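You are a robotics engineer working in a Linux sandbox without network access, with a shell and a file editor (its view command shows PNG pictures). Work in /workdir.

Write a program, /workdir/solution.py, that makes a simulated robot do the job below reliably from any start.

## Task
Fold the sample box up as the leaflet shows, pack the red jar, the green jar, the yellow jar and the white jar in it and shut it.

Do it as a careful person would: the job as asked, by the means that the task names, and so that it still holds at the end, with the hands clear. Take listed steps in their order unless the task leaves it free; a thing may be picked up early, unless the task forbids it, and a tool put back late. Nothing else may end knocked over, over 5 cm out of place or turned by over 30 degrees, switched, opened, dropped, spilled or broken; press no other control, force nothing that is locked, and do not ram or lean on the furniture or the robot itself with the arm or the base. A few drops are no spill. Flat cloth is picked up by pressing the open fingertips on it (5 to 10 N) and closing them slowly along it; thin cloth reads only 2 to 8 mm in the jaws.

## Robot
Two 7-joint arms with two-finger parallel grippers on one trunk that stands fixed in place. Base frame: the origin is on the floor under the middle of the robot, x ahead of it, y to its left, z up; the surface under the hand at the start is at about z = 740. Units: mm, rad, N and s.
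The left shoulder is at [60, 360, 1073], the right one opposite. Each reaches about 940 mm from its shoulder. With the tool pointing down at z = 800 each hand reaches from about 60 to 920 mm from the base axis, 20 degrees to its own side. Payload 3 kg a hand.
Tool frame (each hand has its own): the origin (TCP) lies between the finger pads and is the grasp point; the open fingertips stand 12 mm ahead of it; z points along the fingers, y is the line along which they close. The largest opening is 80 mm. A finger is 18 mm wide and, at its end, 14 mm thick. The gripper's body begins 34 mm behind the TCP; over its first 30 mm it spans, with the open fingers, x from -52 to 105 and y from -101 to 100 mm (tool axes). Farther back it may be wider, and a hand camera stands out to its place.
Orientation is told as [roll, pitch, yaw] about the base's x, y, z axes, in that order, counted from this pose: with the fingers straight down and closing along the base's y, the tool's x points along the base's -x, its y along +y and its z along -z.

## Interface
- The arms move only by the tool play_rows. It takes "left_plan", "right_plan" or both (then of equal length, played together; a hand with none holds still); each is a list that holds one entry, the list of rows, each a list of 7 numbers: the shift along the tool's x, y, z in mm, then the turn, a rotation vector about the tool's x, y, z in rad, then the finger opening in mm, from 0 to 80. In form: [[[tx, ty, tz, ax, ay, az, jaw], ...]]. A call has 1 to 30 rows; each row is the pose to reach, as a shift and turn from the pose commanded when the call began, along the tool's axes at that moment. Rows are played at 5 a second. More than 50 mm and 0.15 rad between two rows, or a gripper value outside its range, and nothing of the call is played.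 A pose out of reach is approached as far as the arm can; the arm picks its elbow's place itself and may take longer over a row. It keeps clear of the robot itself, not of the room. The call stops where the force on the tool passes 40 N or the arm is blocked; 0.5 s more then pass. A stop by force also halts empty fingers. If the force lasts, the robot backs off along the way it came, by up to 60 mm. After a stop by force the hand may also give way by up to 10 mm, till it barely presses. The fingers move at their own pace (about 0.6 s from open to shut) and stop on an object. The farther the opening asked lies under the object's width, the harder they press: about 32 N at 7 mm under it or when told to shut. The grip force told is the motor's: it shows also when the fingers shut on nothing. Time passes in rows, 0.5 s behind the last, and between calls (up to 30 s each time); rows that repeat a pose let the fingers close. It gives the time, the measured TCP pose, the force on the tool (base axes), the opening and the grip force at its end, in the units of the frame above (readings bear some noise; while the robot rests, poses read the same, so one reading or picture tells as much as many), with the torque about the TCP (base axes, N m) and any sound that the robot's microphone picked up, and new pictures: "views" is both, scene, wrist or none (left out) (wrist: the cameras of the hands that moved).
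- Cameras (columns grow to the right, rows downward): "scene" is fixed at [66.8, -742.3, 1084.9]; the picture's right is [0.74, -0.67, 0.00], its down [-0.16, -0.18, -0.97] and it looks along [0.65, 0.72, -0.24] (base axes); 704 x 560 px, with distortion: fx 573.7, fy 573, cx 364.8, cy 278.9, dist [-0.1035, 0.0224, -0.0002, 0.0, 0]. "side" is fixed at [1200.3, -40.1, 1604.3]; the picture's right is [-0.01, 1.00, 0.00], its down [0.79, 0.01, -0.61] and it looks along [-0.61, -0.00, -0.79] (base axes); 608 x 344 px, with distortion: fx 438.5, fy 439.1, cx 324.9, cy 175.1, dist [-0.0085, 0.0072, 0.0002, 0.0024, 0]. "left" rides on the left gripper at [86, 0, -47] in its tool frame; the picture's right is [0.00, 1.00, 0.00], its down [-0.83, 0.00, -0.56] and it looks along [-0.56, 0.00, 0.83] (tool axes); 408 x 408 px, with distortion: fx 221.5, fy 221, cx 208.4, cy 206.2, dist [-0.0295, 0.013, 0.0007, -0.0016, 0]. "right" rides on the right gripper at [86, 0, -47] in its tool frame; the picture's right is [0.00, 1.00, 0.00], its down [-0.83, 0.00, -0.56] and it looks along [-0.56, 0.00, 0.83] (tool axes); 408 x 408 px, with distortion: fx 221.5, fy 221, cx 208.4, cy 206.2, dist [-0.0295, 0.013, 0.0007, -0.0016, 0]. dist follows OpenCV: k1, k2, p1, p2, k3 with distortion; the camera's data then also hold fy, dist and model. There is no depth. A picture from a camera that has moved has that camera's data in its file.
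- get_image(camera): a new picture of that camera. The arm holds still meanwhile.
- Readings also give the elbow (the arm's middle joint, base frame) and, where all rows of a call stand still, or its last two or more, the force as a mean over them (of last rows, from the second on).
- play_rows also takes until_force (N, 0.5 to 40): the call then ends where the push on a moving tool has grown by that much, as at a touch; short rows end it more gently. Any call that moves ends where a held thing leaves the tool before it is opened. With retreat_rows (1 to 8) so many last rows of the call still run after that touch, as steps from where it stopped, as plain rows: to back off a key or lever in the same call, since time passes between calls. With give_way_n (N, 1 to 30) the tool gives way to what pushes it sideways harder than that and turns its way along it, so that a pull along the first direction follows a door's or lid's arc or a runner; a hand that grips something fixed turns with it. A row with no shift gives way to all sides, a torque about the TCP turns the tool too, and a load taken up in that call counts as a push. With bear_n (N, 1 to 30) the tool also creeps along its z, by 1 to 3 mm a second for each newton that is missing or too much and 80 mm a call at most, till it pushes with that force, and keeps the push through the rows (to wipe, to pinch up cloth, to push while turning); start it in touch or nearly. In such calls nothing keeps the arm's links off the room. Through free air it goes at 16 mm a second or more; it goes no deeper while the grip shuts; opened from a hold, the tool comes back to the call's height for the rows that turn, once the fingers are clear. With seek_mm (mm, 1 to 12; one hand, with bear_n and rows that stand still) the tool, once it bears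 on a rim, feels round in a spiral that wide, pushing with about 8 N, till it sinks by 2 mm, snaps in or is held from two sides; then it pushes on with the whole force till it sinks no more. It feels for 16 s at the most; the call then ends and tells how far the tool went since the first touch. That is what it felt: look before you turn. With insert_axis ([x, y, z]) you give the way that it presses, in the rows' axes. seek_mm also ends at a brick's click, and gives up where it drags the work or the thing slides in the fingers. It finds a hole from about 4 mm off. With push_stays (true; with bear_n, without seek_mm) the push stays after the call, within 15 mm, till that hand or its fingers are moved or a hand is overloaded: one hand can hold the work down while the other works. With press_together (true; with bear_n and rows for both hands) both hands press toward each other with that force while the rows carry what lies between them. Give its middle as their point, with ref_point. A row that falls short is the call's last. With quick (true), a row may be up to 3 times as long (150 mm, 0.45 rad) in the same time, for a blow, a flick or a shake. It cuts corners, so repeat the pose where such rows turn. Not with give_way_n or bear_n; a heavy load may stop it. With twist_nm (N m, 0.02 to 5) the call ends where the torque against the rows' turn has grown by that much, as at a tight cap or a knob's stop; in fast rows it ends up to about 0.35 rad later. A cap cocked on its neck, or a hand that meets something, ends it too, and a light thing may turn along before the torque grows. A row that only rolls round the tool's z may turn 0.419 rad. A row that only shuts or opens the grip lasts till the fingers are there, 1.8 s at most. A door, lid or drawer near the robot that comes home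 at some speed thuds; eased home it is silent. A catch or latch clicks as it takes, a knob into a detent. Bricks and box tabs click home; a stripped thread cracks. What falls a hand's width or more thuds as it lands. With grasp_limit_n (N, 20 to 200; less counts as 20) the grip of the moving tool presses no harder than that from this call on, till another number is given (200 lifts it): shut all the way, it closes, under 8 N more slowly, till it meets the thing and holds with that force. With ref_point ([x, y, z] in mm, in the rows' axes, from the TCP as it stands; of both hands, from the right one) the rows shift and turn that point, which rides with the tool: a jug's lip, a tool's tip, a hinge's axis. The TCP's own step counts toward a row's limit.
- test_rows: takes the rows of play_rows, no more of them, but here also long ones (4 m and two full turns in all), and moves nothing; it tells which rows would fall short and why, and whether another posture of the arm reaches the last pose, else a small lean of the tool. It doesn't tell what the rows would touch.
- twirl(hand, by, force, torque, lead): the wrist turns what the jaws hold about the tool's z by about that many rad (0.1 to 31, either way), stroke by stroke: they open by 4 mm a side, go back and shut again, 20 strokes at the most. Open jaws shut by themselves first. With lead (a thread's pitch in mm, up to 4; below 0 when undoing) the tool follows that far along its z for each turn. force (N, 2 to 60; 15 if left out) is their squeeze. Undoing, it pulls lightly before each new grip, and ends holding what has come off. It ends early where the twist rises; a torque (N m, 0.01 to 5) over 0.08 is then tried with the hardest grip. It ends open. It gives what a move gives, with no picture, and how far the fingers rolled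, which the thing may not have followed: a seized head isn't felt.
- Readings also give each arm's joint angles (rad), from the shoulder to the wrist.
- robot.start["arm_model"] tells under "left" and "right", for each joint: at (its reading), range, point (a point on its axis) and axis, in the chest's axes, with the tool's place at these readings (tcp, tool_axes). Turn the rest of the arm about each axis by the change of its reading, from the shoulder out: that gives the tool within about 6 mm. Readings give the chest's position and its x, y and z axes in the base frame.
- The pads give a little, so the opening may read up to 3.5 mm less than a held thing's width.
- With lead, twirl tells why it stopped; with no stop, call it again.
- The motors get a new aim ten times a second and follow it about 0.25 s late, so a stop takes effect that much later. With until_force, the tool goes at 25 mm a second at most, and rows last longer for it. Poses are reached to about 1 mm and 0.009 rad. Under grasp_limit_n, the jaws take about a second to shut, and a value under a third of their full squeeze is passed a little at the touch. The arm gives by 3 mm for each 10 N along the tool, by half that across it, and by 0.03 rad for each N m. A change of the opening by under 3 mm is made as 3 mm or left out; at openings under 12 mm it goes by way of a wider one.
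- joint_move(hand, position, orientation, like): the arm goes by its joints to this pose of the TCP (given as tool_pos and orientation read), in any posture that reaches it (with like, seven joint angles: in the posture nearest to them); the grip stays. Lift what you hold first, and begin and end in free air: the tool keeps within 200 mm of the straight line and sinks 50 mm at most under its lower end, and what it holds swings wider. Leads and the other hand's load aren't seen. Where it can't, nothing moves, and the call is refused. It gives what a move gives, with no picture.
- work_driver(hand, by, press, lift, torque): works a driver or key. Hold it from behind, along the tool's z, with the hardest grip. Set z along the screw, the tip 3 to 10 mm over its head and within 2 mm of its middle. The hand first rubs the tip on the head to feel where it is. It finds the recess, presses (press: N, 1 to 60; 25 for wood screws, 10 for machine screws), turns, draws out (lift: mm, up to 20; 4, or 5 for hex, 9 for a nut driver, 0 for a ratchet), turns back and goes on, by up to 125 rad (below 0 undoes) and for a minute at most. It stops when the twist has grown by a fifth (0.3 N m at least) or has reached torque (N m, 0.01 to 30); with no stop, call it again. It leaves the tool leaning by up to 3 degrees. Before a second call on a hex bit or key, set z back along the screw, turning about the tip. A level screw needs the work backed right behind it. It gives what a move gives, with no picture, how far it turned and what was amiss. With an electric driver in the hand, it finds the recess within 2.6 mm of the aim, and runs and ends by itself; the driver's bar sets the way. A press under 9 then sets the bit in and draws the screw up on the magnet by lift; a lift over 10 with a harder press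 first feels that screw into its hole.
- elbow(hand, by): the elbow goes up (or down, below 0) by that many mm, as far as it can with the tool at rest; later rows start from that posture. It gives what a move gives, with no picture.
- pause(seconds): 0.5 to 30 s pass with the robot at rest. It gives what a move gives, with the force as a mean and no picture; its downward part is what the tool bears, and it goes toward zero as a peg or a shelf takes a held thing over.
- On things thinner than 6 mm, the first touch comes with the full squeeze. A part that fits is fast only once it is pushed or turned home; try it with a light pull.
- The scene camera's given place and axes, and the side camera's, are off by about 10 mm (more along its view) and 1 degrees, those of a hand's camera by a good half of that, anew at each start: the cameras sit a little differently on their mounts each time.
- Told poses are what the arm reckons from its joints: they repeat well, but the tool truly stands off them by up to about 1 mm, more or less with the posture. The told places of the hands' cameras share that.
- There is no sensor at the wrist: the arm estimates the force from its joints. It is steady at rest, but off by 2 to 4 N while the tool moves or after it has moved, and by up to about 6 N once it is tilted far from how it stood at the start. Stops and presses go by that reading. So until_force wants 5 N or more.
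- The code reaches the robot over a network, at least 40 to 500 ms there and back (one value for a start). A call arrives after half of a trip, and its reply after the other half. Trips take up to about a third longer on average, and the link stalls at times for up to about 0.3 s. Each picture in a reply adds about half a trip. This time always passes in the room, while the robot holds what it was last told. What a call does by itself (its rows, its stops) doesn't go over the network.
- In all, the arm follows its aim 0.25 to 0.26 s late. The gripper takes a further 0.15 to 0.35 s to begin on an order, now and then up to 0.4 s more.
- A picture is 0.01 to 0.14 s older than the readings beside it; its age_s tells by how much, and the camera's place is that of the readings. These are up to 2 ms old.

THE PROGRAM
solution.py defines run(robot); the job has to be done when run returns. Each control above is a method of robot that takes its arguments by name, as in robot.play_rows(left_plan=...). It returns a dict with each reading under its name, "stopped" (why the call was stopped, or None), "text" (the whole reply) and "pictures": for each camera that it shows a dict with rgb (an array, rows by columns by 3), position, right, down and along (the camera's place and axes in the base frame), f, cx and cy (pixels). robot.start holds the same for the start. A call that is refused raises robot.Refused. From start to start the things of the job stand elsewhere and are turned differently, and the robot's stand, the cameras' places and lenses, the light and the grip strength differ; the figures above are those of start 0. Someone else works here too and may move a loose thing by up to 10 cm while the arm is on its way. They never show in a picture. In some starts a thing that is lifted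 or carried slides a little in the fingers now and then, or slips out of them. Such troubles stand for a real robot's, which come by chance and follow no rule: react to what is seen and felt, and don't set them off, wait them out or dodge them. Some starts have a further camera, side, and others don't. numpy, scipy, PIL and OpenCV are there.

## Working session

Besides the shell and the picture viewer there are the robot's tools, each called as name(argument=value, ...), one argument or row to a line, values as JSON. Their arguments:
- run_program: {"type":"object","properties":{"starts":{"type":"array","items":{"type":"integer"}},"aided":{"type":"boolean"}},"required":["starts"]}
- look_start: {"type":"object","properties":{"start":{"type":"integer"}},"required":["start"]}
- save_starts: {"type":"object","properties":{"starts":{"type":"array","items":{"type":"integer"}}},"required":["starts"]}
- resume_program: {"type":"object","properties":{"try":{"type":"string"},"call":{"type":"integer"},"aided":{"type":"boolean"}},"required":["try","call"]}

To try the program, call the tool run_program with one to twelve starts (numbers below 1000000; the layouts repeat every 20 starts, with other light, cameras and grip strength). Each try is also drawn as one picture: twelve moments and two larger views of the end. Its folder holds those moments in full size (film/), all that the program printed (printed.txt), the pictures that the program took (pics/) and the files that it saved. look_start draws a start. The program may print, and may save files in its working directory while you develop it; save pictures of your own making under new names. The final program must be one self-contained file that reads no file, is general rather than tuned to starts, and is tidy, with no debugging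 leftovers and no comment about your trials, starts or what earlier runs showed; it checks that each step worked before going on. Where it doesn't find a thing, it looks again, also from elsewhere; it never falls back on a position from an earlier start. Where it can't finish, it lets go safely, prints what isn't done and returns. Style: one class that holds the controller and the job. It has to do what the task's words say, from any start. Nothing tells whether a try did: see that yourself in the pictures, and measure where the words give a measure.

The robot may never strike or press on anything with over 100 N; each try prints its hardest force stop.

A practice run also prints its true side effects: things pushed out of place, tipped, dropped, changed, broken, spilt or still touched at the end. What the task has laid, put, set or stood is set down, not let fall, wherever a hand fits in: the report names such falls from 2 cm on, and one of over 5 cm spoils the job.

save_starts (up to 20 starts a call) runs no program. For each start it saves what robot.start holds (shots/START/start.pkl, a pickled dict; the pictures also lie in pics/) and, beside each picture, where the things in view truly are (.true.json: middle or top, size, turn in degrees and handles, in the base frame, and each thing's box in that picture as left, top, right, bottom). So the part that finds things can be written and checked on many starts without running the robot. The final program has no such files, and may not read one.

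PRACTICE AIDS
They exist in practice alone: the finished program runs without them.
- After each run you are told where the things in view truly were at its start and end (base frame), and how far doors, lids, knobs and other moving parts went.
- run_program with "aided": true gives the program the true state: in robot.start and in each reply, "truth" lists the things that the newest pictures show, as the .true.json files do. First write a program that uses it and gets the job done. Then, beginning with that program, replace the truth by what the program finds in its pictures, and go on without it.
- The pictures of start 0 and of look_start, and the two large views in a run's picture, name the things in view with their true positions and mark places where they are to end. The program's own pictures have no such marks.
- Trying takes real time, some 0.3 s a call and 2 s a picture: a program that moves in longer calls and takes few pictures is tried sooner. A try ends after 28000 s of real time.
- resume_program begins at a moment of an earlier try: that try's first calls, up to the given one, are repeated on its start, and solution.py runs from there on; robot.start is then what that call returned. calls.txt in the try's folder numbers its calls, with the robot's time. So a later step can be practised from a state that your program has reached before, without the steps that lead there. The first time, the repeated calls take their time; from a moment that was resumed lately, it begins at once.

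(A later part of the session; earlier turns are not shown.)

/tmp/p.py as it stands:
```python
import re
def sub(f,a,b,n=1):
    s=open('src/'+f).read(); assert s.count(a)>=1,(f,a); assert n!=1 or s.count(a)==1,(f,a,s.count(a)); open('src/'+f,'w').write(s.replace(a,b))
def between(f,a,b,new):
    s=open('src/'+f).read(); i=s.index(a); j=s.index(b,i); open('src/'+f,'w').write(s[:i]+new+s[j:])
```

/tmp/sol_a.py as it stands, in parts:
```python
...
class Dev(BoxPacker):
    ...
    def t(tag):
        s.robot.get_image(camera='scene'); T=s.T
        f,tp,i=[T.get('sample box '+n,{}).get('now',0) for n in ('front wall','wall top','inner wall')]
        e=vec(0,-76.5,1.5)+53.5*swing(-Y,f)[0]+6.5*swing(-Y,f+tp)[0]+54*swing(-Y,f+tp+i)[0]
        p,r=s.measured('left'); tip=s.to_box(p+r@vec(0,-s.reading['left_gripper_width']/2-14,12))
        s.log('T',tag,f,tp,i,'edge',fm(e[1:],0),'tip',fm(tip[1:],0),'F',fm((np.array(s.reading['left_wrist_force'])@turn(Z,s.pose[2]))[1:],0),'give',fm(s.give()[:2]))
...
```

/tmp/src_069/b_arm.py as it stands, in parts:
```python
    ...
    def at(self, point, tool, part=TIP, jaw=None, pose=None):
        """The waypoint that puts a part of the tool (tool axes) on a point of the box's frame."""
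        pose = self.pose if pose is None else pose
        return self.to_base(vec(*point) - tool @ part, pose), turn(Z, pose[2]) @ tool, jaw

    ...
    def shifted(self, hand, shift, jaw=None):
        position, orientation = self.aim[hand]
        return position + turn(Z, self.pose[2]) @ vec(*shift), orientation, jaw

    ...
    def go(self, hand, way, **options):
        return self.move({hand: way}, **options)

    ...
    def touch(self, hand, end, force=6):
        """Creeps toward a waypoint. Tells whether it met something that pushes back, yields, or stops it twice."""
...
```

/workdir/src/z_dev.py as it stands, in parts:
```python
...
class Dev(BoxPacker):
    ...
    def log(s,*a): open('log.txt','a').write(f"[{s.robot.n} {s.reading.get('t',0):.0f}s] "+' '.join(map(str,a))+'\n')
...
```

```bash
cd /workdir && cat > dev/lifts.py <<'E'
import re,sys,glob,numpy as np
rows=[]
for d in sorted(sum([glob.glob(f'runs/{r}_start*') for r in sys.argv[1:]],[])):
    steps=[(int(m.group(1)),m.group(2).strip()) for l in open(d+'/log.txt') if (m:=re.match(r'\[(\d+) \d+s\] == (.*)',l))]
    T=[l.split() for l in open(d+'/trace.txt')]
    for i,(c,name) in enumerate(steps):
        end=steps[i+1][0] if i+1<len(steps) else 1e9
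        L=[t for t in T if c<int(t[0])<=end and len(t)>5 and ('find_edge' in t[3] or 'lift_edge' in t[3])]
        if not L: continue
        k=4 if ('near side' in name or 'roll' in name) else 5
        def P(t): return [float(x) for x in re.match(r'.\((.*?)\)F\((.*?)\)',t[k]).group(1).split(',')], [float(x) for x in re.match(r'.\((.*?)\)F\((.*?)\)',t[k]).group(2).split(',')]
        low=[t for t in L if t[3].startswith('play<find_edge')]; tc=[t for t in L if 'touch' in t[3]]; li=[t for t in L if t[3].startswith('play<lift_edge')]
        base=re.sub(r' \d$','',name); again=i+1<len(steps) and steps[i+1][1].startswith(base)
        rows.append((base,d[5:],again,P(low[0])[0][2],'T' if 'stopped' in low[0] else '',P(tc[-1])[0][2],P(li[0])[0][2] if li else 0,np.hypot(*P(li[0])[1][:2]) if li else 0,np.hypot(*P(li[1])[1][:2]) if len(li)>1 else 0))
for b in sorted({r[0] for r in rows}):
    R=[r for r in rows if r[0]==b]; ok=np.array([[r[3],r[5],r[6],r[7],r[8]] for r in R if not r[2]])
    print(b,len(R),'touched',sum(r[4]=='T' for r in R),'ok: low/touch/press z, Fpress, Ftop min',ok.min(0).round(1),'med',np.median(ok,0).round(1),'max',ok.max(0).round(1))
    for r in R:
        if r[2]: print('    FAIL',r[1],r[3:7],round(r[7]),round(r[8]))
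E
python3 dev/lifts.py 055 056 061 064 074
```

```text
Traceback (most recent call last):
  File "/workdir/dev/lifts.py", line 14, in <module>
    rows.append((base,d[5:],again,P(low[0])[0][2],'T' if 'stopped' in low[0] else '',P(tc[-1])[0][2],P(li[0])[0][2] if li else 0,np.hypot(*P(li[0])[1][:2]) if li else 0,np.hypot(*P(li[1])[1][:2]) if len(li)>1 else 0))
                                    ~~~^^^
IndexError: list index out of range
```

```bash
cd /workdir && sed -i "s/        base=re.sub/        if not low or not tc: print('odd',d,name); continue\n        base=re.sub/" dev/lifts.py && python3 dev/lifts.py 061 064 074; echo; python3 dev/lifts.py 055 056 | grep -v odd | grep -v -A20 "near side" | head -0; python3 dev/lifts.py 055 056 | grep -v "^odd" | cut -c1-200
```

```text
fold the far wing 18 touched 0 ok: low/touch/press z, Fpress, Ftop min [15.1 15.4 16.4  7.2  2.2] med [15.6 16.2 17.  10.   9.2] max [16.5 16.6 18.  12.  11. ]
    FAIL 064_start50 (16.2, '', 16.2, 17.6) 9 0
    FAIL 074_start52 (16.1, '', 17.2, 0) 0 0
    FAIL 074_start52 (16.0, '', 16.8, 17.4) 11 1
fold the flap 15 touched 0 ok: low/touch/press z, Fpress, Ftop min [12.5 12.8 12.5  9.2 12. ] med [13.2 13.3 13.1 11.  13.3] max [13.7 14.1 14.  14.1 15. ]
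fold the near wing 15 touched 0 ok: low/touch/press z, Fpress, Ftop min [14.9 15.4 15.   8.1  0. ] med [15.8 16.  15.7  8.5  9.8] max [16.5 17.  16.3 11.4 11.7]
lift the far side 17 touched 0 ok: low/touch/press z, Fpress, Ftop min [14.3 14.5 15.7  7.   2.2] med [15.2 15.3 16.2  9.4  9.1] max [15.8 16.  16.8 11.2 11.2]
    FAIL 064_start50 (15.9, '', 16.0, 17.2) 9 2
lift the near side 17 touched 0 ok: low/touch/press z, Fpress, Ftop min [14.5 14.8 14.4  6.1  7.2] med [15.  15.1 14.8  7.6  8.2] max [15.6 15.7 15.5 10.8  9.5]
    FAIL 064_start47 (16.2, '', 15.9, 15.9) 2 1
roll the front wall over the ears 16 touched 0 ok: low/touch/press z, Fpress, Ftop min [12.4 12.5 12.5  1.4  2. ] med [13.  12.9 12.8  3.2  5.1] max [13.9 13.5 13.6  5.1  7.1]
    FAIL 064_start46 (13.5, '', 13.1, 12.9) 11 2

fold the far wing 14 touched 0 ok: low/touch/press z, Fpress, Ftop min [15.1 15.3 16.1  8.   2.8] med [15.6 15.9 17.  10.4 10.2] max [16.2 16.9 17.5 12.2 11.4]
fold the flap 14 touched 0 ok: low/touch/press z, Fpress, Ftop min [12.5 12.7 12.5  9.1  9.1] med [13.2 13.3 13.1 11.1 14.6] max [13.8 14.1 13.7 15.  16. ]
fold the near wing 14 touched 0 ok: low/touch/press z, Fpress, Ftop min [15.2 15.4 15.2  5.4  2.2] med [15.8 15.7 15.6  8.1  9.4] max [16.2 16.3 16.1 10.3 11.4]
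    FAIL 056_start41 (16.3, '', 16.6, 16.3) 8 1
lift the far side 14 touched 0 ok: low/touch/press z, Fpress, Ftop min [14.4 14.7 15.7  8.1  2. ] med [15.  15.3 16.2  9.4  9.1] max [15.9 16.2 16.7 11.2 10.3]
lift the near side 18 touched 0 ok: low/touch/press z, Fpress, Ftop min [16.4 16.2 16.3  1.   1.4] med [16.7 16.8 16.8  2.2  2.5] max [17.1 17.4 17.4  5.4  5.4]
    FAIL 055_start35 (16.8, '', 17.1, 17.4) 2 6
    FAIL 056_start39 (16.3, '', 16.6, 0) 0 0
    FAIL 056_start41 (16.9, '', 16.7, 0) 0 0
    FAIL 056_start42 (16.7, '', 16.7, 16.8) 2 2
roll the front wall over the ears 14 touched 0 ok: low/touch/press z, Fpress, Ftop min [12.5 12.3 12.2  2.   3. ] med [13.1 12.8 12.7  3.8  4.3] max [13.5 13.5 13.9  5.1  6.1]
    FAIL 056_start43 (13.7, '', 13.2, 12.9) 3 1
    FAIL 056_start44 (12.5, '', 12.7, 12.4) 5 2
```

```bash
cd /workdir && python3 - <<'E'
import sys; sys.path.insert(0,'/tmp')
from p import *
between('d_job.py',"        clearance = 1.0 if tool","            raise RuntimeError(\"a panel's edge",'''        if self.go(hand, self.at(outside + Z, tool, foot), step=0.35, until_force=5):
            self.go(hand, self.shifted(hand, 0.7 * Z, jaw=0))
        dip = max(-outward[0], 0)       # an arm that draws toward the robot rides up a little
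        if not self.touch(hand, self.shifted(hand, -16 * outward - dip * Z)):
''')
E
sed -n '/def find_edge/,/def lift_edge/p' src/d_job.py; dev/mk
```

```text
    def find_edge(self, hand, edge, outward, tool):
        """Feels for a flat panel's free edge with the side of the closed fingertips; gives where it is."""
        foot = self.foot(tool, toward=-outward)
        sunk = (tool @ (foot - self.foot(tool)))[2]
        outside = edge + 8 * outward + sunk * Z
        self.settle(hand, self.at(outside + 20 * Z, tool, foot, 0))
        self.settle(hand, self.at(outside + 2.5 * Z, tool, foot), step=6)
        if self.go(hand, self.at(outside + Z, tool, foot), step=0.35, until_force=5):
            self.go(hand, self.shifted(hand, 0.7 * Z, jaw=0))
        dip = max(-outward[0], 0)       # an arm that draws toward the robot rides up a little
        if not self.touch(hand, self.shifted(hand, -16 * outward - dip * Z)):
            raise RuntimeError("a panel's edge was not felt")
        return self.aimed(hand, foot)

    def lift_edge(self, hand, edge, outward, length, tool, top, press, creep=0.06, dwell=3):
```

run_program(
  starts=[57,58,59,60,61,62],
)

```text
start 57: the program ran to its end; ended at 1141 s after 505 calls; force stops 0; side effects: none; picture: runs/075_start57/film.png
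truly, at the start (base frame, mm): sample box middle [560.0, -90.0, 741.0], turned 154.0 degrees; red jar middle [567.0, 169.0, 755.0], turned 91.0 degrees; sample box inside top [559.0, -92.0, 743.0], turned 154.0 degrees; green jar middle [521.0, 234.0, 755.0], turned 144.0 degrees; yellow jar middle [723.0, 218.0, 755.0], turned 31.0 degrees; white jar middle [614.0, 331.0, 755.0], turned 17.0 degrees; sample box left side middle [662.0, -140.0, 741.0], turned to -0.0 degrees (shut 90.0, open 0.0); sample box left front ear middle [707.0, -48.0, 741.0], turned to -0.0 degrees (shut 90.0, open 0.0); sample box left back ear middle [616.0, -232.0, 741.0], turned to 0.0 degrees (shut 90.0, open 0.0); sample box front wall middle [605.0, 2.0, 741.0], turned to -0.0 degrees (shut 90.0, open 0.0); sample box wall top middle [618.0, 29.0, 741.0], turned to -0.0 degrees (shut 90.0, open 0.0); sample box back wall middle [515.0, -183.0, 741.0], turned to -0.0 degrees (shut 90.0, open 0.0); sample box inner wall middle [631.0, 56.0, 741.0], turned to -0.0 degrees (shut 90.0, open 0.0); sample box right front ear middle [504.0, 51.0, 741.0], turned to -0.0 degrees (shut 90.0, open 0.0); box leaflet middle [951.0, -11.0, 873.0], turned -91.0 degrees; sample box right side middle [458.0, -41.0, 741.0], turned to -0.0 degrees (shut 90.0, open 0.0)
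truly, at the end (base frame, mm): sample box middle [522.0, -114.0, 741.0], turned 180.0 degrees; red jar middle [553.0, -141.0, 758.0], turned 80.0 degrees; sample box inside top [522.0, -116.0, 743.0], turned 180.0 degrees; green jar middle [489.0, -139.0, 758.0], turned 134.0 degrees; yellow jar middle [553.0, -92.0, 758.0], turned 21.0 degrees; white jar middle [489.0, -93.0, 758.0], turned 10.0 degrees; sample box wall top middle [522.0, -40.0, 795.0], turned to 89.8 degrees (shut 90.0, open 0.0); sample box lid flap middle [522.0, -49.0, 775.0], turned to 88.1 degrees (shut 90.0, open 0.0); sample box front wall middle [522.0, -37.0, 768.0], turned to 89.5 degrees (shut 90.0, open 0.0); sample box inner wall middle [522.0, -44.0, 768.0], turned to 89.4 degrees (shut 90.0, open 0.0); sample box lid middle [522.0, -121.0, 796.0], turned to 91.5 degrees (shut 90.0, open 0.0); sample box left front ear middle [580.0, -41.0, 768.0], turned to 89.6 degrees (shut 90.0, open 0.0); sample box right front ear middle [465.0, -40.0, 768.0], turned to 89.6 degrees (shut 90.0, open 0.0); sample box left lid wing middle [603.0, -118.0, 776.0], turned to 93.3 degrees (shut 90.0, open 0.0); sample box right lid wing middle [440.0, -117.0, 775.0], turned to 89.2 degrees (shut 90.0, open 0.0); sample box left side middle [609.0, -114.0, 768.0], turned to 89.2 degrees (shut 90.0, open 0.0)
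truly, parts that move: sample box left side turns from 90 (shut) to 0 (open) degrees: -0 at the start, -0 to 135.4 on the way, 89.2 at the end; sample box left front ear turns from 90 (shut) to 0 (open) degrees: -0 at the start, -1.2 to 146.9 on the way, 89.6 at the end; sample box left back ear turns from 90 (shut) to 0 (open) degrees: 0 at the start, -1.3 to 145.3 on the way, 89.4 at the end; sample box front wall turns from 90 (shut) to 0 (open) degrees: -0 at the start, -0.3 to 91 on the way, 89.5 at the end; sample box wall top turns from 90 (shut) to 0 (open) degrees: -0 at the start, -0.4 to 96.3 on the way, 89.8 at the end; sample box back wall turns from 90 (shut) to 0 (open) degrees: -0 at the start, -2.3 to 90.5 on the way, 87.6 at the end; sample box inner wall turns from 90 (shut) to 0 (open) degrees: -0 at the start, -0 to 109.3 on the way, 89.4 at the end; sample box right front ear turns from 90 (shut) to 0 (open) degrees: -0 at the start, -0 to 146.6 on the way, 89.6 at the end
The box is folded, packed and shut.

start 58: the program ran to its end; ended at 965 s after 514 calls; force stops 0; side effects: none; picture: runs/075_start58/film.png
truly, at the start (base frame, mm): sample box middle [508.0, -195.0, 741.0], turned -166.0 degrees; red jar middle [603.0, 18.0, 755.0], turned 92.0 degrees; sample box inside top [508.0, -197.0, 743.0], turned -166.0 degrees; green jar middle [465.0, 111.0, 755.0], turned 153.0 degrees; yellow jar middle [397.0, 77.0, 755.0], turned -147.0 degrees; white jar middle [544.0, 174.0, 755.0], turned -174.0 degrees; sample box left back ear middle [642.0, -267.0, 741.0], turned to 0.0 degrees (shut 90.0, open 0.0); sample box left lid wing middle [657.0, -369.0, 741.0], turned to 0.0 degrees (shut 90.0, open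 0.0); sample box back wall middle [533.0, -295.0, 741.0], turned to -0.0 degrees (shut 90.0, open 0.0); sample box lid middle [557.0, -390.0, 741.0], turned to 0.0 degrees (shut 90.0, open 0.0); sample box left side middle [618.0, -168.0, 741.0], turned to -0.0 degrees (shut 90.0, open 0.0); box leaflet middle [867.0, -216.0, 873.0], turned -105.0 degrees; sample box lid flap middle [579.0, -481.0, 741.0], turned to 0.0 degrees (shut 90.0, open 0.0); sample box right back ear middle [423.0, -322.0, 741.0], turned to 0.0 degrees (shut 90.0, open 0.0); sample box right lid wing middle [458.0, -418.0, 741.0], turned to 0.0 degrees (shut 90.0, open 0.0); sample box left front ear middle [593.0, -68.0, 741.0], turned to -0.0 degrees (shut 90.0, open 0.0)
truly, at the end (base frame, mm): sample box middle [522.0, -115.0, 741.0], turned -180.0 degrees; red jar middle [554.0, -141.0, 758.0], turned 81.0 degrees; sample box inside top [522.0, -116.0, 743.0], turned -180.0 degrees; green jar middle [491.0, -140.0, 758.0], turned 163.0 degrees; yellow jar middle [554.0, -92.0, 758.0], turned -157.0 degrees; white jar middle [490.0, -92.0, 758.0], turned 176.0 degrees; sample box wall top middle [522.0, -41.0, 794.0], turned to 92.7 degrees (shut 90.0, open 0.0); sample box lid flap middle [522.0, -49.0, 774.0], turned to 87.9 degrees (shut 90.0, open 0.0); sample box front wall middle [522.0, -38.0, 768.0], turned to 89.5 degrees (shut 90.0, open 0.0); sample box inner wall middle [522.0, -45.0, 768.0], turned to 86.5 degrees (shut 90.0, open 0.0); sample box left front ear middle [579.0, -41.0, 768.0], turned to 89.6 degrees (shut 90.0, open 0.0); sample box lid middle [522.0, -122.0, 795.0], turned to 91.7 degrees (shut 90.0, open 0.0); sample box right front ear middle [464.0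, -41.0, 768.0], turned to 89.6 degrees (shut 90.0, open 0.0); sample box left lid wing middle [603.0, -118.0, 775.0], turned to 93.2 degrees (shut 90.0, open 0.0); sample box right lid wing middle [440.0, -118.0, 775.0], turned to 90.7 degrees (shut 90.0, open 0.0); sample box left side middle [609.0, -114.0, 768.0], turned to 89.5 degrees (shut 90.0, open 0.0)
truly, parts that move: sample box left back ear turns from 90 (shut) to 0 (open) degrees: 0 at the start, 0 to 147.2 on the way, 89.5 at the end; sample box left lid wing turns from 90 (shut) to 0 (open) degrees: 0 at the start, 0 to 158.4 on the way, 93.2 at the end; sample box back wall turns from 90 (shut) to 0 (open) degrees: -0 at the start, -1.9 to 90.5 on the way, 87.6 at the end; sample box lid turns from 90 (shut) to 0 (open) degrees: 0 at the start, -0.2 to 91.7 on the way, 91.7 at the end; sample box left side turns from 90 (shut) to 0 (open) degrees: -0 at the start, -0 to 134 on the way, 89.5 at the end; sample box lid flap turns from 90 (shut) to 0 (open) degrees: 0 at the start, 0 to 124.7 on the way, 87.9 at the end; sample box right back ear turns from 90 (shut) to 0 (open) degrees: 0 at the start, -0.3 to 149.2 on the way, 89.5 at the end; sample box right lid wing turns from 90 (shut) to 0 (open) degrees: 0 at the start, 0 to 154.1 on the way, 90.7 at the end
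The box is folded, packed and shut.

start 59: the program ran to its end; ended at 1041 s after 514 calls; force stops 3, the hardest at 40 N; side effects: none; picture: runs/075_start59/film.png
truly, at the start (base frame, mm): sample box middle [477.0, -69.0, 741.0], turned -172.0 degrees; red jar middle [452.0, 228.0, 755.0], turned -72.0 degrees; sample box inside top [478.0, -71.0, 743.0], turned -172.0 degrees; green jar middle [672.0, 105.0, 755.0], turned 103.0 degrees; yellow jar middle [520.0, 205.0, 755.0], turned -167.0 degrees; white jar middle [558.0, 311.0, 755.0], turned -156.0 degrees; sample box front wall middle [464.0, 34.0, 741.0], turned to -0.0 degrees (shut 90.0, open 0.0); sample box back wall middle [491.0, -171.0, 741.0], turned to -0.0 degrees (shut 90.0, open 0.0); sample box left side middle [590.0, -54.0, 741.0], turned to -0.0 degrees (shut 90.0, open 0.0); sample box right side middle [365.0, -84.0, 741.0], turned to -0.0 degrees (shut 90.0, open 0.0); sample box wall top middle [460.0, 63.0, 741.0], turned to -0.0 degrees (shut 90.0, open 0.0); sample box left front ear middle [576.0, 48.0, 741.0], turned to -0.0 degrees (shut 90.0, open 0.0); sample box left back ear middle [603.0, -156.0, 741.0], turned to 0.0 degrees (shut 90.0, open 0.0); sample box right front ear middle [352.0, 18.0, 741.0], turned to -0.0 degrees (shut 90.0, open 0.0); sample box right back ear middle [379.0, -185.0, 741.0], turned to 0.0 degrees (shut 90.0, open 0.0); sample box inner wall middle [456.0, 92.0, 741.0], turned to -0.0 degrees (shut 90.0, open 0.0)
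truly, at the end (base frame, mm): sample box middle [524.0, -115.0, 741.0], turned -179.0 degrees; red jar middle [555.0, -141.0, 758.0], turned -92.0 degrees; sample box inside top [524.0, -117.0, 743.0], turned -179.0 degrees; green jar middle [491.0, -143.0, 758.0], turned 94.0 degrees; yellow jar middle [554.0, -93.0, 758.0], turned -176.0 degrees; white jar middle [490.0, -93.0, 758.0], turned -166.0 degrees; sample box wall top middle [523.0, -42.0, 795.0], turned to 88.7 degrees (shut 90.0, open 0.0); sample box front wall middle [523.0, -38.0, 768.0], turned to 89.5 degrees (shut 90.0, open 0.0); sample box lid flap middle [523.0, -50.0, 771.0], turned to 88.0 degrees (shut 90.0, open 0.0); sample box inner wall middle [523.0, -46.0, 769.0], turned to 90.5 degrees (shut 90.0, open 0.0); sample box right front ear middle [465.0, -43.0, 768.0], turned to 89.6 degrees (shut 90.0, open 0.0); sample box left front ear middle [580.0, -41.0, 768.0], turned to 89.6 degrees (shut 90.0, open 0.0); sample box lid middle [524.0, -121.0, 794.0], turned to 92.0 degrees (shut 90.0, open 0.0); sample box right lid wing middle [442.0, -120.0, 773.0], turned to 91.4 degrees (shut 90.0, open 0.0); sample box left lid wing middle [605.0, -117.0, 773.0], turned to 92.7 degrees (shut 90.0, open 0.0); sample box right side middle [437.0, -117.0, 768.0], turned to 89.3 degrees (shut 90.0, open 0.0)
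truly, parts that move: sample box front wall turns from 90 (shut) to 0 (open) degrees: -0 at the start, -1.2 to 90.9 on the way, 89.5 at the end; sample box back wall turns from 90 (shut) to 0 (open) degrees: -0 at the start, -1.5 to 90.5 on the way, 88.7 at the end; sample box left side turns from 90 (shut) to 0 (open) degrees: -0 at the start, -0 to 134.7 on the way, 89.1 at the end; sample box right side turns from 90 (shut) to 0 (open) degrees: -0 at the start, -0 to 132.3 on the way, 89.3 at the end; sample box wall top turns from 90 (shut) to 0 (open) degrees: -0 at the start, -0.4 to 96.6 on the way, 88.7 at the end; sample box left front ear turns from 90 (shut) to 0 (open) degrees: -0 at the start, -0.4 to 145.1 on the way, 89.6 at the end; sample box left back ear turns from 90 (shut) to 0 (open) degrees: 0 at the start, -0.6 to 145.4 on the way, 89.5 at the end; sample box right front ear turns from 90 (shut) to 0 (open) degrees: -0 at the start, -0 to 148.4 on the way, 89.6 at the end
The box is folded, packed and shut.

start 60: the program ran to its end; ended at 952 s after 467 calls; force stops 0; side effects: none; picture: runs/075_start60/film.png
truly, at the start (base frame, mm): sample box middle [608.0, -133.0, 741.0], turned -158.0 degrees; red jar middle [810.0, 186.0, 755.0], turned 52.0 degrees; sample box inside top [609.0, -135.0, 743.0], turned -158.0 degrees; green jar middle [599.0, 134.0, 755.0], turned -159.0 degrees; yellow jar middle [646.0, 255.0, 755.0], turned 173.0 degrees; white jar middle [767.0, 67.0, 755.0], turned -64.0 degrees; sample box right side middle [503.0, -175.0, 741.0], turned to -0.0 degrees (shut 90.0, open 0.0); sample box right front ear middle [465.0, -80.0, 741.0], turned to -0.0 degrees (shut 90.0, open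 0.0); sample box right back ear middle [542.0, -270.0, 741.0], turned to 0.0 degrees (shut 90.0, open 0.0); sample box front wall middle [570.0, -37.0, 741.0], turned to -0.0 degrees (shut 90.0, open 0.0); sample box back wall middle [647.0, -229.0, 741.0], turned to -0.0 degrees (shut 90.0, open 0.0); sample box wall top middle [559.0, -10.0, 741.0], turned to -0.0 degrees (shut 90.0, open 0.0); sample box inner wall middle [548.0, 18.0, 741.0], turned to -0.0 degrees (shut 90.0, open 0.0); sample box left side middle [713.0, -91.0, 741.0], turned to -0.0 degrees (shut 90.0, open 0.0); sample box left front ear middle [675.0, 4.0, 741.0], turned to -0.0 degrees (shut 90.0, open 0.0); sample box right lid wing middle [590.0, -361.0, 741.0], turned to 0.0 degrees (shut 90.0, open 0.0)
truly, at the end (base frame, mm): sample box middle [566.0, -76.0, 741.0], turned -180.0 degrees; red jar middle [602.0, -98.0, 758.0], turned 42.0 degrees; sample box inside top [566.0, -78.0, 743.0], turned -180.0 degrees; green jar middle [537.0, -99.0, 758.0], turned -168.0 degrees; yellow jar middle [601.0, -50.0, 758.0], turned 164.0 degrees; white jar middle [537.0, -49.0, 758.0], turned -74.0 degrees; sample box wall top middle [566.0, -3.0, 795.0], turned to 88.6 degrees (shut 90.0, open 0.0); sample box lid flap middle [566.0, -11.0, 772.0], turned to 87.3 degrees (shut 90.0, open 0.0); sample box front wall middle [566.0, 1.0, 768.0], turned to 89.5 degrees (shut 90.0, open 0.0); sample box inner wall middle [566.0, -6.0, 769.0], turned to 90.6 degrees (shut 90.0, open 0.0); sample box left front ear middle [623.0, -2.0, 768.0], turned to 89.6 degrees (shut 90.0, open 0.0); sample box right front ear middle [508.0, -3.0, 768.0], turned to 89.6 degrees (shut 90.0, open 0.0); sample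 box lid middle [566.0, -83.0, 794.0], turned to 92.4 degrees (shut 90.0, open 0.0); sample box left lid wing middle [648.0, -80.0, 774.0], turned to 90.2 degrees (shut 90.0, open 0.0); sample box right lid wing middle [485.0, -80.0, 774.0], turned to 92.2 degrees (shut 90.0, open 0.0); sample box left side middle [653.0, -76.0, 768.0], turned to 89.3 degrees (shut 90.0, open 0.0)
truly, parts that move: sample box right side turns from 90 (shut) to 0 (open) degrees: -0 at the start, -0 to 134.5 on the way, 89.1 at the end; sample box right front ear turns from 90 (shut) to 0 (open) degrees: -0 at the start, -0.3 to 143.7 on the way, 89.6 at the end; sample box right back ear turns from 90 (shut) to 0 (open) degrees: 0 at the start, -0.3 to 151.2 on the way, 89.5 at the end; sample box front wall turns from 90 (shut) to 0 (open) degrees: -0 at the start, -0.8 to 90.9 on the way, 89.5 at the end; sample box back wall turns from 90 (shut) to 0 (open) degrees: -0 at the start, -2.1 to 90.5 on the way, 87.6 at the end; sample box wall top turns from 90 (shut) to 0 (open) degrees: -0 at the start, -0.3 to 94.3 on the way, 88.6 at the end; sample box inner wall turns from 90 (shut) to 0 (open) degrees: -0 at the start, -1.1 to 105.1 on the way, 90.6 at the end; sample box left side turns from 90 (shut) to 0 (open) degrees: -0 at the start, -0 to 133.8 on the way, 89.3 at the end
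The box is folded, packed and shut.

start 61: the program ran to its end; ended at 1073 s after 482 calls; force stops 0; side effects: none; picture: runs/075_start61/film.png
truly, at the start (base frame, mm): sample box middle [571.0, -194.0, 741.0], turned 170.0 degrees; red jar middle [571.0, 113.0, 755.0], turned -90.0 degrees; sample box inside top [571.0, -196.0, 743.0], turned 170.0 degrees; green jar middle [587.0, 230.0, 755.0], turned -165.0 degrees; yellow jar middle [456.0, 171.0, 755.0], turned 79.0 degrees; white jar middle [721.0, 156.0, 755.0], turned 53.0 degrees; sample box left back ear middle [664.0, -315.0, 741.0], turned to 0.0 degrees (shut 90.0, open 0.0); box leaflet middle [843.0, -326.0, 873.0], turned -90.0 degrees; sample box left side middle [683.0, -214.0, 741.0], turned to -0.0 degrees (shut 90.0, open 0.0); sample box back wall middle [553.0, -295.0, 741.0], turned to -0.0 degrees (shut 90.0, open 0.0); sample box left lid wing middle [635.0, -413.0, 741.0], turned to 0.0 degrees (shut 90.0, open 0.0); sample box lid middle [535.0, -392.0, 741.0], turned to 0.0 degrees (shut 90.0, open 0.0); sample box left front ear middle [701.0, -113.0, 741.0], turned to -0.0 degrees (shut 90.0, open 0.0); sample box front wall middle [590.0, -92.0, 741.0], turned to -0.0 degrees (shut 90.0, open 0.0); sample box right back ear middle [442.0, -274.0, 741.0], turned to 0.0 degrees (shut 90.0, open 0.0); sample box right side middle [460.0, -173.0, 741.0], turned to -0.0 degrees (shut 90.0, open 0.0)
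truly, at the end (base frame, mm): sample box middle [521.0, -109.0, 741.0], turned -179.0 degrees; red jar middle [553.0, -136.0, 758.0], turned -100.0 degrees; sample box inside top [521.0, -111.0, 743.0], turned -179.0 degrees; green jar middle [489.0, -136.0, 758.0], turned -175.0 degrees; yellow jar middle [553.0, -88.0, 758.0], turned 70.0 degrees; white jar middle [489.0, -88.0, 758.0], turned 44.0 degrees; sample box wall top middle [520.0, -36.0, 795.0], turned to 88.9 degrees (shut 90.0, open 0.0); sample box lid flap middle [520.0, -44.0, 776.0], turned to 88.5 degrees (shut 90.0, open 0.0); sample box front wall middle [520.0, -32.0, 768.0], turned to 89.5 degrees (shut 90.0, open 0.0); sample box inner wall middle [520.0, -40.0, 769.0], turned to 90.3 degrees (shut 90.0, open 0.0); sample box lid middle [521.0, -116.0, 796.0], turned to 91.1 degrees (shut 90.0, open 0.0); sample box left front ear middle [577.0, -35.0, 768.0], turned to 89.6 degrees (shut 90.0, open 0.0); sample box right front ear middle [462.0, -37.0, 768.0], turned to 89.6 degrees (shut 90.0, open 0.0); sample box left lid wing middle [602.0, -111.0, 776.0], turned to 92.9 degrees (shut 90.0, open 0.0); sample box right lid wing middle [440.0, -114.0, 776.0], turned to 92.1 degrees (shut 90.0, open 0.0); sample box left side middle [608.0, -108.0, 768.0], turned to 89.2 degrees (shut 90.0, open 0.0)
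truly, parts that move: sample box left back ear turns from 90 (shut) to 0 (open) degrees: 0 at the start, 0 to 146 on the way, 89.4 at the end; sample box left side turns from 90 (shut) to 0 (open) degrees: -0 at the start, -0 to 134 on the way, 89.2 at the end; sample box back wall turns from 90 (shut) to 0 (open) degrees: -0 at the start, -1.9 to 90.5 on the way, 87.5 at the end; sample box left lid wing turns from 90 (shut) to 0 (open) degrees: 0 at the start, 0 to 157.4 on the way, 92.9 at the end; sample box lid turns from 90 (shut) to 0 (open) degrees: 0 at the start, -0.2 to 91.1 on the way, 91.1 at the end; sample box left front ear turns from 90 (shut) to 0 (open) degrees: -0 at the start, -0 to 147.2 on the way, 89.6 at the end; sample box front wall turns from 90 (shut) to 0 (open) degrees: -0 at the start, -0.6 to 90.9 on the way, 89.5 at the end; sample box right back ear turns from 90 (shut) to 0 (open) degrees: 0 at the start, -0.7 to 149.6 on the way, 89.5 at the end
The box is folded, packed and shut.

start 62: the program ran to its end; ended at 1122 s after 570 calls; force stops 0; side effects: none; picture: runs/075_start62/film.png
truly, at the start (base frame, mm): sample box middle [470.0, -57.0, 741.0], turned 180.0 degrees; red jar middle [502.0, 350.0, 755.0], turned -162.0 degrees; sample box inside top [470.0, -58.0, 743.0], turned 180.0 degrees; green jar middle [417.0, 248.0, 755.0], turned 177.0 degrees; yellow jar middle [497.0, 210.0, 755.0], turned -104.0 degrees; white jar middle [342.0, 332.0, 755.0], turned 156.0 degrees; sample box left front ear middle [584.0, 45.0, 741.0], turned to -0.0 degrees (shut 90.0, open 0.0); sample box left side middle [583.0, -57.0, 741.0], turned to -0.0 degrees (shut 90.0, open 0.0); box leaflet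 middle [766.0, -203.0, 873.0], turned -100.0 degrees; sample box front wall middle [471.0, 47.0, 741.0], turned to -0.0 degrees (shut 90.0, open 0.0); sample box left back ear middle [582.0, -160.0, 741.0], turned to 0.0 degrees (shut 90.0, open 0.0); sample box wall top middle [471.0, 76.0, 741.0], turned to -0.0 degrees (shut 90.0, open 0.0); sample box inner wall middle [471.0, 106.0, 741.0], turned to -0.0 degrees (shut 90.0, open 0.0); sample box back wall middle [469.0, -160.0, 741.0], turned to -0.0 degrees (shut 90.0, open 0.0); sample box left lid wing middle [571.0, -262.0, 741.0], turned to 0.0 degrees (shut 90.0, open 0.0); sample box right front ear middle [358.0, 47.0, 741.0], turned to -0.0 degrees (shut 90.0, open 0.0)
truly, at the end (base frame, mm): sample box middle [500.0, -54.0, 741.0], turned 180.0 degrees; red jar middle [532.0, -80.0, 758.0], turned -172.0 degrees; sample box inside top [500.0, -55.0, 743.0], turned 180.0 degrees; green jar middle [467.0, -81.0, 758.0], turned -159.0 degrees; yellow jar middle [532.0, -32.0, 758.0], turned -115.0 degrees; white jar middle [468.0, -32.0, 758.0], turned 146.0 degrees; sample box wall top middle [500.0, 20.0, 794.0], turned to 91.9 degrees (shut 90.0, open 0.0); sample box lid flap middle [500.0, 11.0, 774.0], turned to 87.7 degrees (shut 90.0, open 0.0); sample box front wall middle [500.0, 23.0, 768.0], turned to 89.5 degrees (shut 90.0, open 0.0); sample box inner wall middle [500.0, 16.0, 768.0], turned to 87.4 degrees (shut 90.0, open 0.0); sample box left front ear middle [558.0, 19.0, 768.0], turned to 89.6 degrees (shut 90.0, open 0.0); sample box lid middle [500.0, -61.0, 795.0], turned to 92.0 degrees (shut 90.0, open 0.0); sample box right front ear middle [443.0, 20.0, 768.0], turned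 to 89.6 degrees (shut 90.0, open 0.0); sample box left lid wing middle [581.0, -58.0, 775.0], turned to 93.2 degrees (shut 90.0, open 0.0); sample box right lid wing middle [419.0, -57.0, 775.0], turned to 92.4 degrees (shut 90.0, open 0.0); sample box left side middle [587.0, -54.0, 768.0], turned to 89.4 degrees (shut 90.0, open 0.0)
truly, parts that move: sample box left front ear turns from 90 (shut) to 0 (open) degrees: -0 at the start, -0.3 to 147.9 on the way, 89.6 at the end; sample box left side turns from 90 (shut) to 0 (open) degrees: -0 at the start, -0 to 132.1 on the way, 89.4 at the end; sample box front wall turns from 90 (shut) to 0 (open) degrees: -0 at the start, -0 to 91.1 on the way, 89.5 at the end; sample box left back ear turns from 90 (shut) to 0 (open) degrees: 0 at the start, 0 to 143.7 on the way, 89.5 at the end; sample box wall top turns from 90 (shut) to 0 (open) degrees: -0 at the start, -0.5 to 95.2 on the way, 91.9 at the end; sample box inner wall turns from 90 (shut) to 0 (open) degrees: -0 at the start, -1.1 to 106.8 on the way, 87.4 at the end; sample box back wall turns from 90 (shut) to 0 (open) degrees: -0 at the start, -0.7 to 90.5 on the way, 87.6 at the end; sample box left lid wing turns from 90 (shut) to 0 (open) degrees: 0 at the start, 0 to 158 on the way, 93.2 at the end
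The box is folded, packed and shut.
```

```bash
cd /workdir && dev/S 075 | grep -v '^ *$' | sed -E 's/fs=7[0-9] ns=7[0-9] [nf][bf]e=[0-9]+; //g' | cut -c1-520; python3 dev/lifts.py 075
```

```text
## 075_start57 qmin 0.86 err [0. 0. 0.] max [0 0 0]
    q0.93 (560,-90,154) edge 404 jars r(568,169) g(522,234) y(724,217) w(615,330) >(520,-96,180) >(520,-98,180) ns=30; {white 136 False 0.00} 
  [67] TEXT play<rise<look_down<<genexpr> ['left hand : row 3 (row 3: the arm would meet the other arm; short by 21.0
    white >(520,-205,180) fs=34; fs=79; ns=76; nbe=84; nfe=81; fbe=84; ffe=84; E(-186,33) (14,2) q0.93 *click, click* >(486,-143,180) fw=93; >(520,-117,180) nw=89; fla=69; red green yellow white bac=86 lid=91; END 505 1140s
## 075_start58 qmin 0.88 err [0. 0. 0.] max [0 0 0]
    q0.96 (508,-195,194) edge 352 jars r(602,18) g(465,110) y(398,74) w(544,174) red >(520,-205,180) ns=33; >(489,-207,180) fs=35; >(509,-210,180) fs=78; ns=78; nbe=87; nfe=84; fbe=84; ffe=84; E(-186,32) (13,2) q0.90 *click, click* >(490,-140,180) fw=93; >(520,-117,180) nw=91; fla=71; red green yellow white bac=85 lid=90; END 514 964s
## 075_start59 qmin 0.81 err [0. 0. 0.] max [0 0 0]
    q0.89 (477,-70,188) edge 352 jars r(453,228) g(673,105) y(522,206) w(558,311) >(520,-160,180) 
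  [21] stop play<slide<slide<make_room stopped in row 4 (left hand): the force on the tool passed its limit at 40 N (
    >(520,-160,180) 
  [33] stop play<slide<slide<make_room stopped in row 2 (left hand): the force on the tool passed its limit at 40 N (
    >(520,-160,180) 
  [45] stop play<slide<slide<make_room stopped in row 2 (left hand): the force on the tool passed its limit at 40 N (
    >(520,-160,180) ns=32; fs=34; fs=79; ns=77; nbe=84; nfe=81; fbe=84; ffe=81; E(-186,31) (12,2) q0.95 *click, click* >(502,-131,180) fw=93; >(520,-117,180) nw=90; fla=67; red green yellow white bac=87 lid=90; END 514 1040s
## 075_start60 qmin 0.77 err [0. 0. 0.] max [0 0 0]
    q0.89 (609,-132,202) edge 452 jars r(809,190) g(599,136) y(644,258) >(567,-130,180) >(567,-130,180) ns=32; fs=31; fs=78; ns=77; nbe=84; fs=78 ns=81 nfe=80; nfe=90; fbe=87; ffe=90; E(-187,30) (12,2) q0.92 *click, click* >(567,-75,180) fw=90; nw=93; fla=72; red green yellow white bac=85 lid=89; END 467 951s
## 075_start61 qmin 0.76 err [0. 0. 0.] max [0 0 0]
    q0.90 (571,-196,170) edge 400 jars r(571,113) g(586,230) y(458,172) w(722,156) >(520,-196,180) ns=32; >(501,-198,180) fs=34; fs=78; ns=77; nbe=87; nfe=81; fbe=84; ffe=81; E(-186,32) (13,2) q0.99 *click, click* >(510,-125,180) fw=93; >(520,-117,180) nw=91; fla=65; red green yellow white bac=85 lid=91; END 482 1072s
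## 075_start62 qmin 0.79 err [0. 0. 0.] max [0 0 0]
    q0.91 (470,-58,179) edge 300 jars r(504,348) g(418,248) y(498,206) w(346,331) >(500,-59,180) ns=31; >(425,-61,180) >(425,-61,180) fs=32; >(437,-63,180) fs=77; >(500,-64,180) ns=77; nbe=84; nfe=81; >(482,-64,180) fbe=84; ffe=81; >(500,-65,180) E(-187,31) (12,2) q0.96 *click, click* >(406,-66,180) >(406,-62,180) fw=94; >(500,-58,180) nw=92; fla=69; red green yellow white bac=86 lid=91; END 570 1122s
fold the far wing 6 touched 0 ok: low/touch/press z, Fpress, Ftop min [15.2 14.8 15.3  9.2  8.2] med [15.6 15.  15.6 10.4 11.3] max [16.2 15.3 16.  11.7 12. ]
fold the flap 6 touched 0 ok: low/touch/press z, Fpress, Ftop min [12.3 12.7 12.6  9.  13. ] med [13.  13.4 13.2 11.6 15.1] max [13.5 13.7 13.7 12.  16. ]
fold the near wing 6 touched 0 ok: low/touch/press z, Fpress, Ftop min [15.2 15.1 15.1  6.7  8.9] med [15.6 15.9 15.4  9.2  9.5] max [16.3 16.1 15.9 10.  10.4]
lift the far side 6 touched 0 ok: low/touch/press z, Fpress, Ftop min [14.4 13.9 14.2  7.3  7.2] med [14.6 14.1 15.1  9.7  9.7] max [15.  14.6 15.6 11.2 12.2]
lift the near side 6 touched 0 ok: low/touch/press z, Fpress, Ftop min [14.2 14.3 14.   3.6  6.7] med [14.6 14.6 14.5  7.9  8.9] max [15.1 15.  14.8  9.5 11.7]
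roll the front wall over the ears 6 touched 0 ok: low/touch/press z, Fpress, Ftop min [13.1 12.5 12.5  4.   4.1] med [13.4 13.2 13.   4.3  5.2] max [13.5 13.6 13.3  6.1  6.1]
```

```bash
cd /workdir && ls runs | head -12; ls runs/001_start0/pics | head -20; ls *.png dev/*.png 2>/dev/null
```

```text
002_start2
003_start2
004_start2
005_start2
006_start2
007_start2
008_start2
009_start2
010_start2
011_start2
012_start2
013_start2ls: cannot access 'runs/001_start0/pics': No such file or directory
```

```bash
cd /workdir && ls runs/002_start2/pics | head -20; ls -d runs/* | wc -l; ls; python3 -c "
import cv2
a=cv2.imread('runs/075_start62/pics/000_scene.png'); print(a.shape); cv2.imwrite('/tmp/a.png',cv2.resize(a,None,fx=2,fy=2,interpolation=cv2.INTER_CUBIC))"
```

```text
000_left.json
000_left.png
000_right.json
000_right.png
000_scene.json
000_scene.png
000_side.json
000_side.png
001_right.json
001_right.png
002_right.json
002_right.png
003_right.json
003_right.png
005_right.json
005_right.png
006_right.json
006_right.png
007_right.json
007_right.png
141
dev
pics
runs
shots
solution.py
src
start0
(560, 704, 3)
```

View /tmp/a.png

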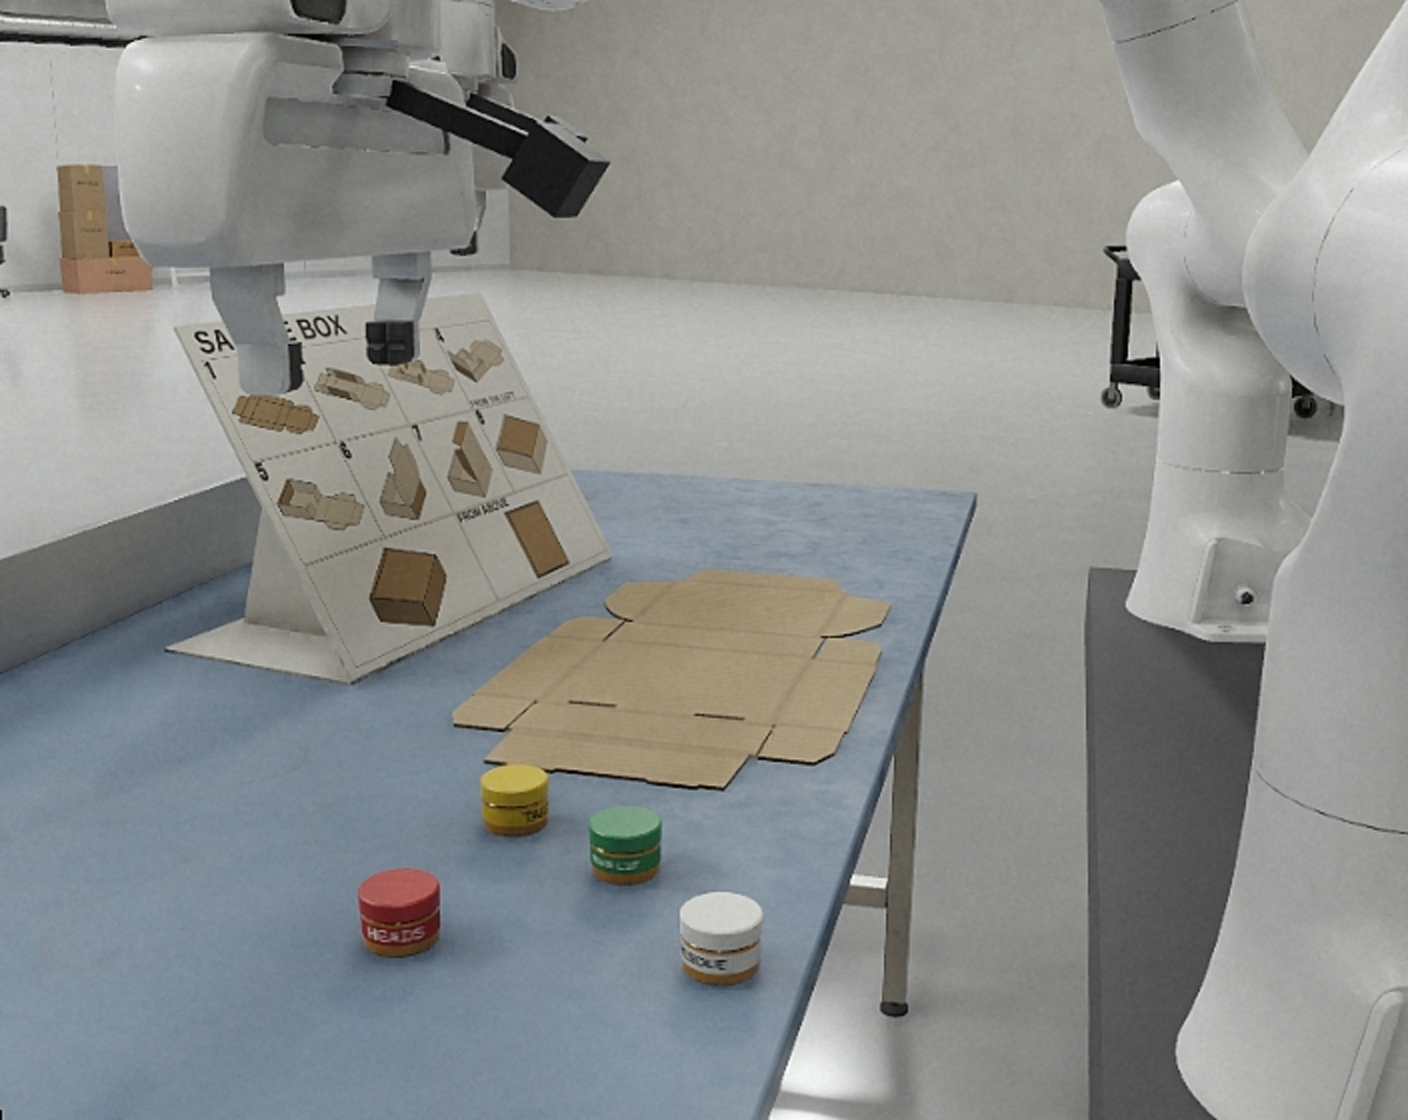

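```bash
cd /workdir && grep -l "slipped" runs/*/printed.txt | tr '\n' ' '; echo; grep -c . /dev/null; grep -H "TROUBLE" runs/0{55,56,61,64,74,75}_*/log.txt | sed 's/log.txt//' | cut -c1-140; grep -H "False\|STAND" runs/0{55,56,61,64,74,75}_*/log.txt | cut -c1-140
```

```text
runs/049_start17/printed.txt runs/054_start19/printed.txt runs/054_start25/printed.txt runs/056_start42/printed.txt 
0
runs/056_start39/:[37 60s]   TROUBLE a hand ran into something
runs/056_start41/:[34 46s]   TROUBLE a hand ran into something
runs/056_start41/:[64 85s]   TROUBLE a hand ran into something
runs/056_start42/:[32 58s]   TROUBLE a hand ran into something
runs/056_start42/:[442 890s]   TROUBLE the yellow jar slipped from the fingers
runs/056_start42/:[535 1096s]   TROUBLE a hand ran into something
runs/056_start42/:[543 1109s]   TROUBLE a hand ran into something
runs/056_start42/:[550 1120s]   TROUBLE a hand ran into something
runs/056_start42/:[557 1130s]   TROUBLE a hand ran into something
runs/064_start47/:[208 365s]   TROUBLE a hand ran into something
runs/074_start51/:[314 575s]   TROUBLE a hand ran into something
runs/074_start52/:[75 126s]   TROUBLE a hand ran into something
runs/074_start52/:[310 593s]   TROUBLE a panel's edge was not felt
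runs/075_start57/log.txt:[66 125s]   there white 136 False 0.00  
```

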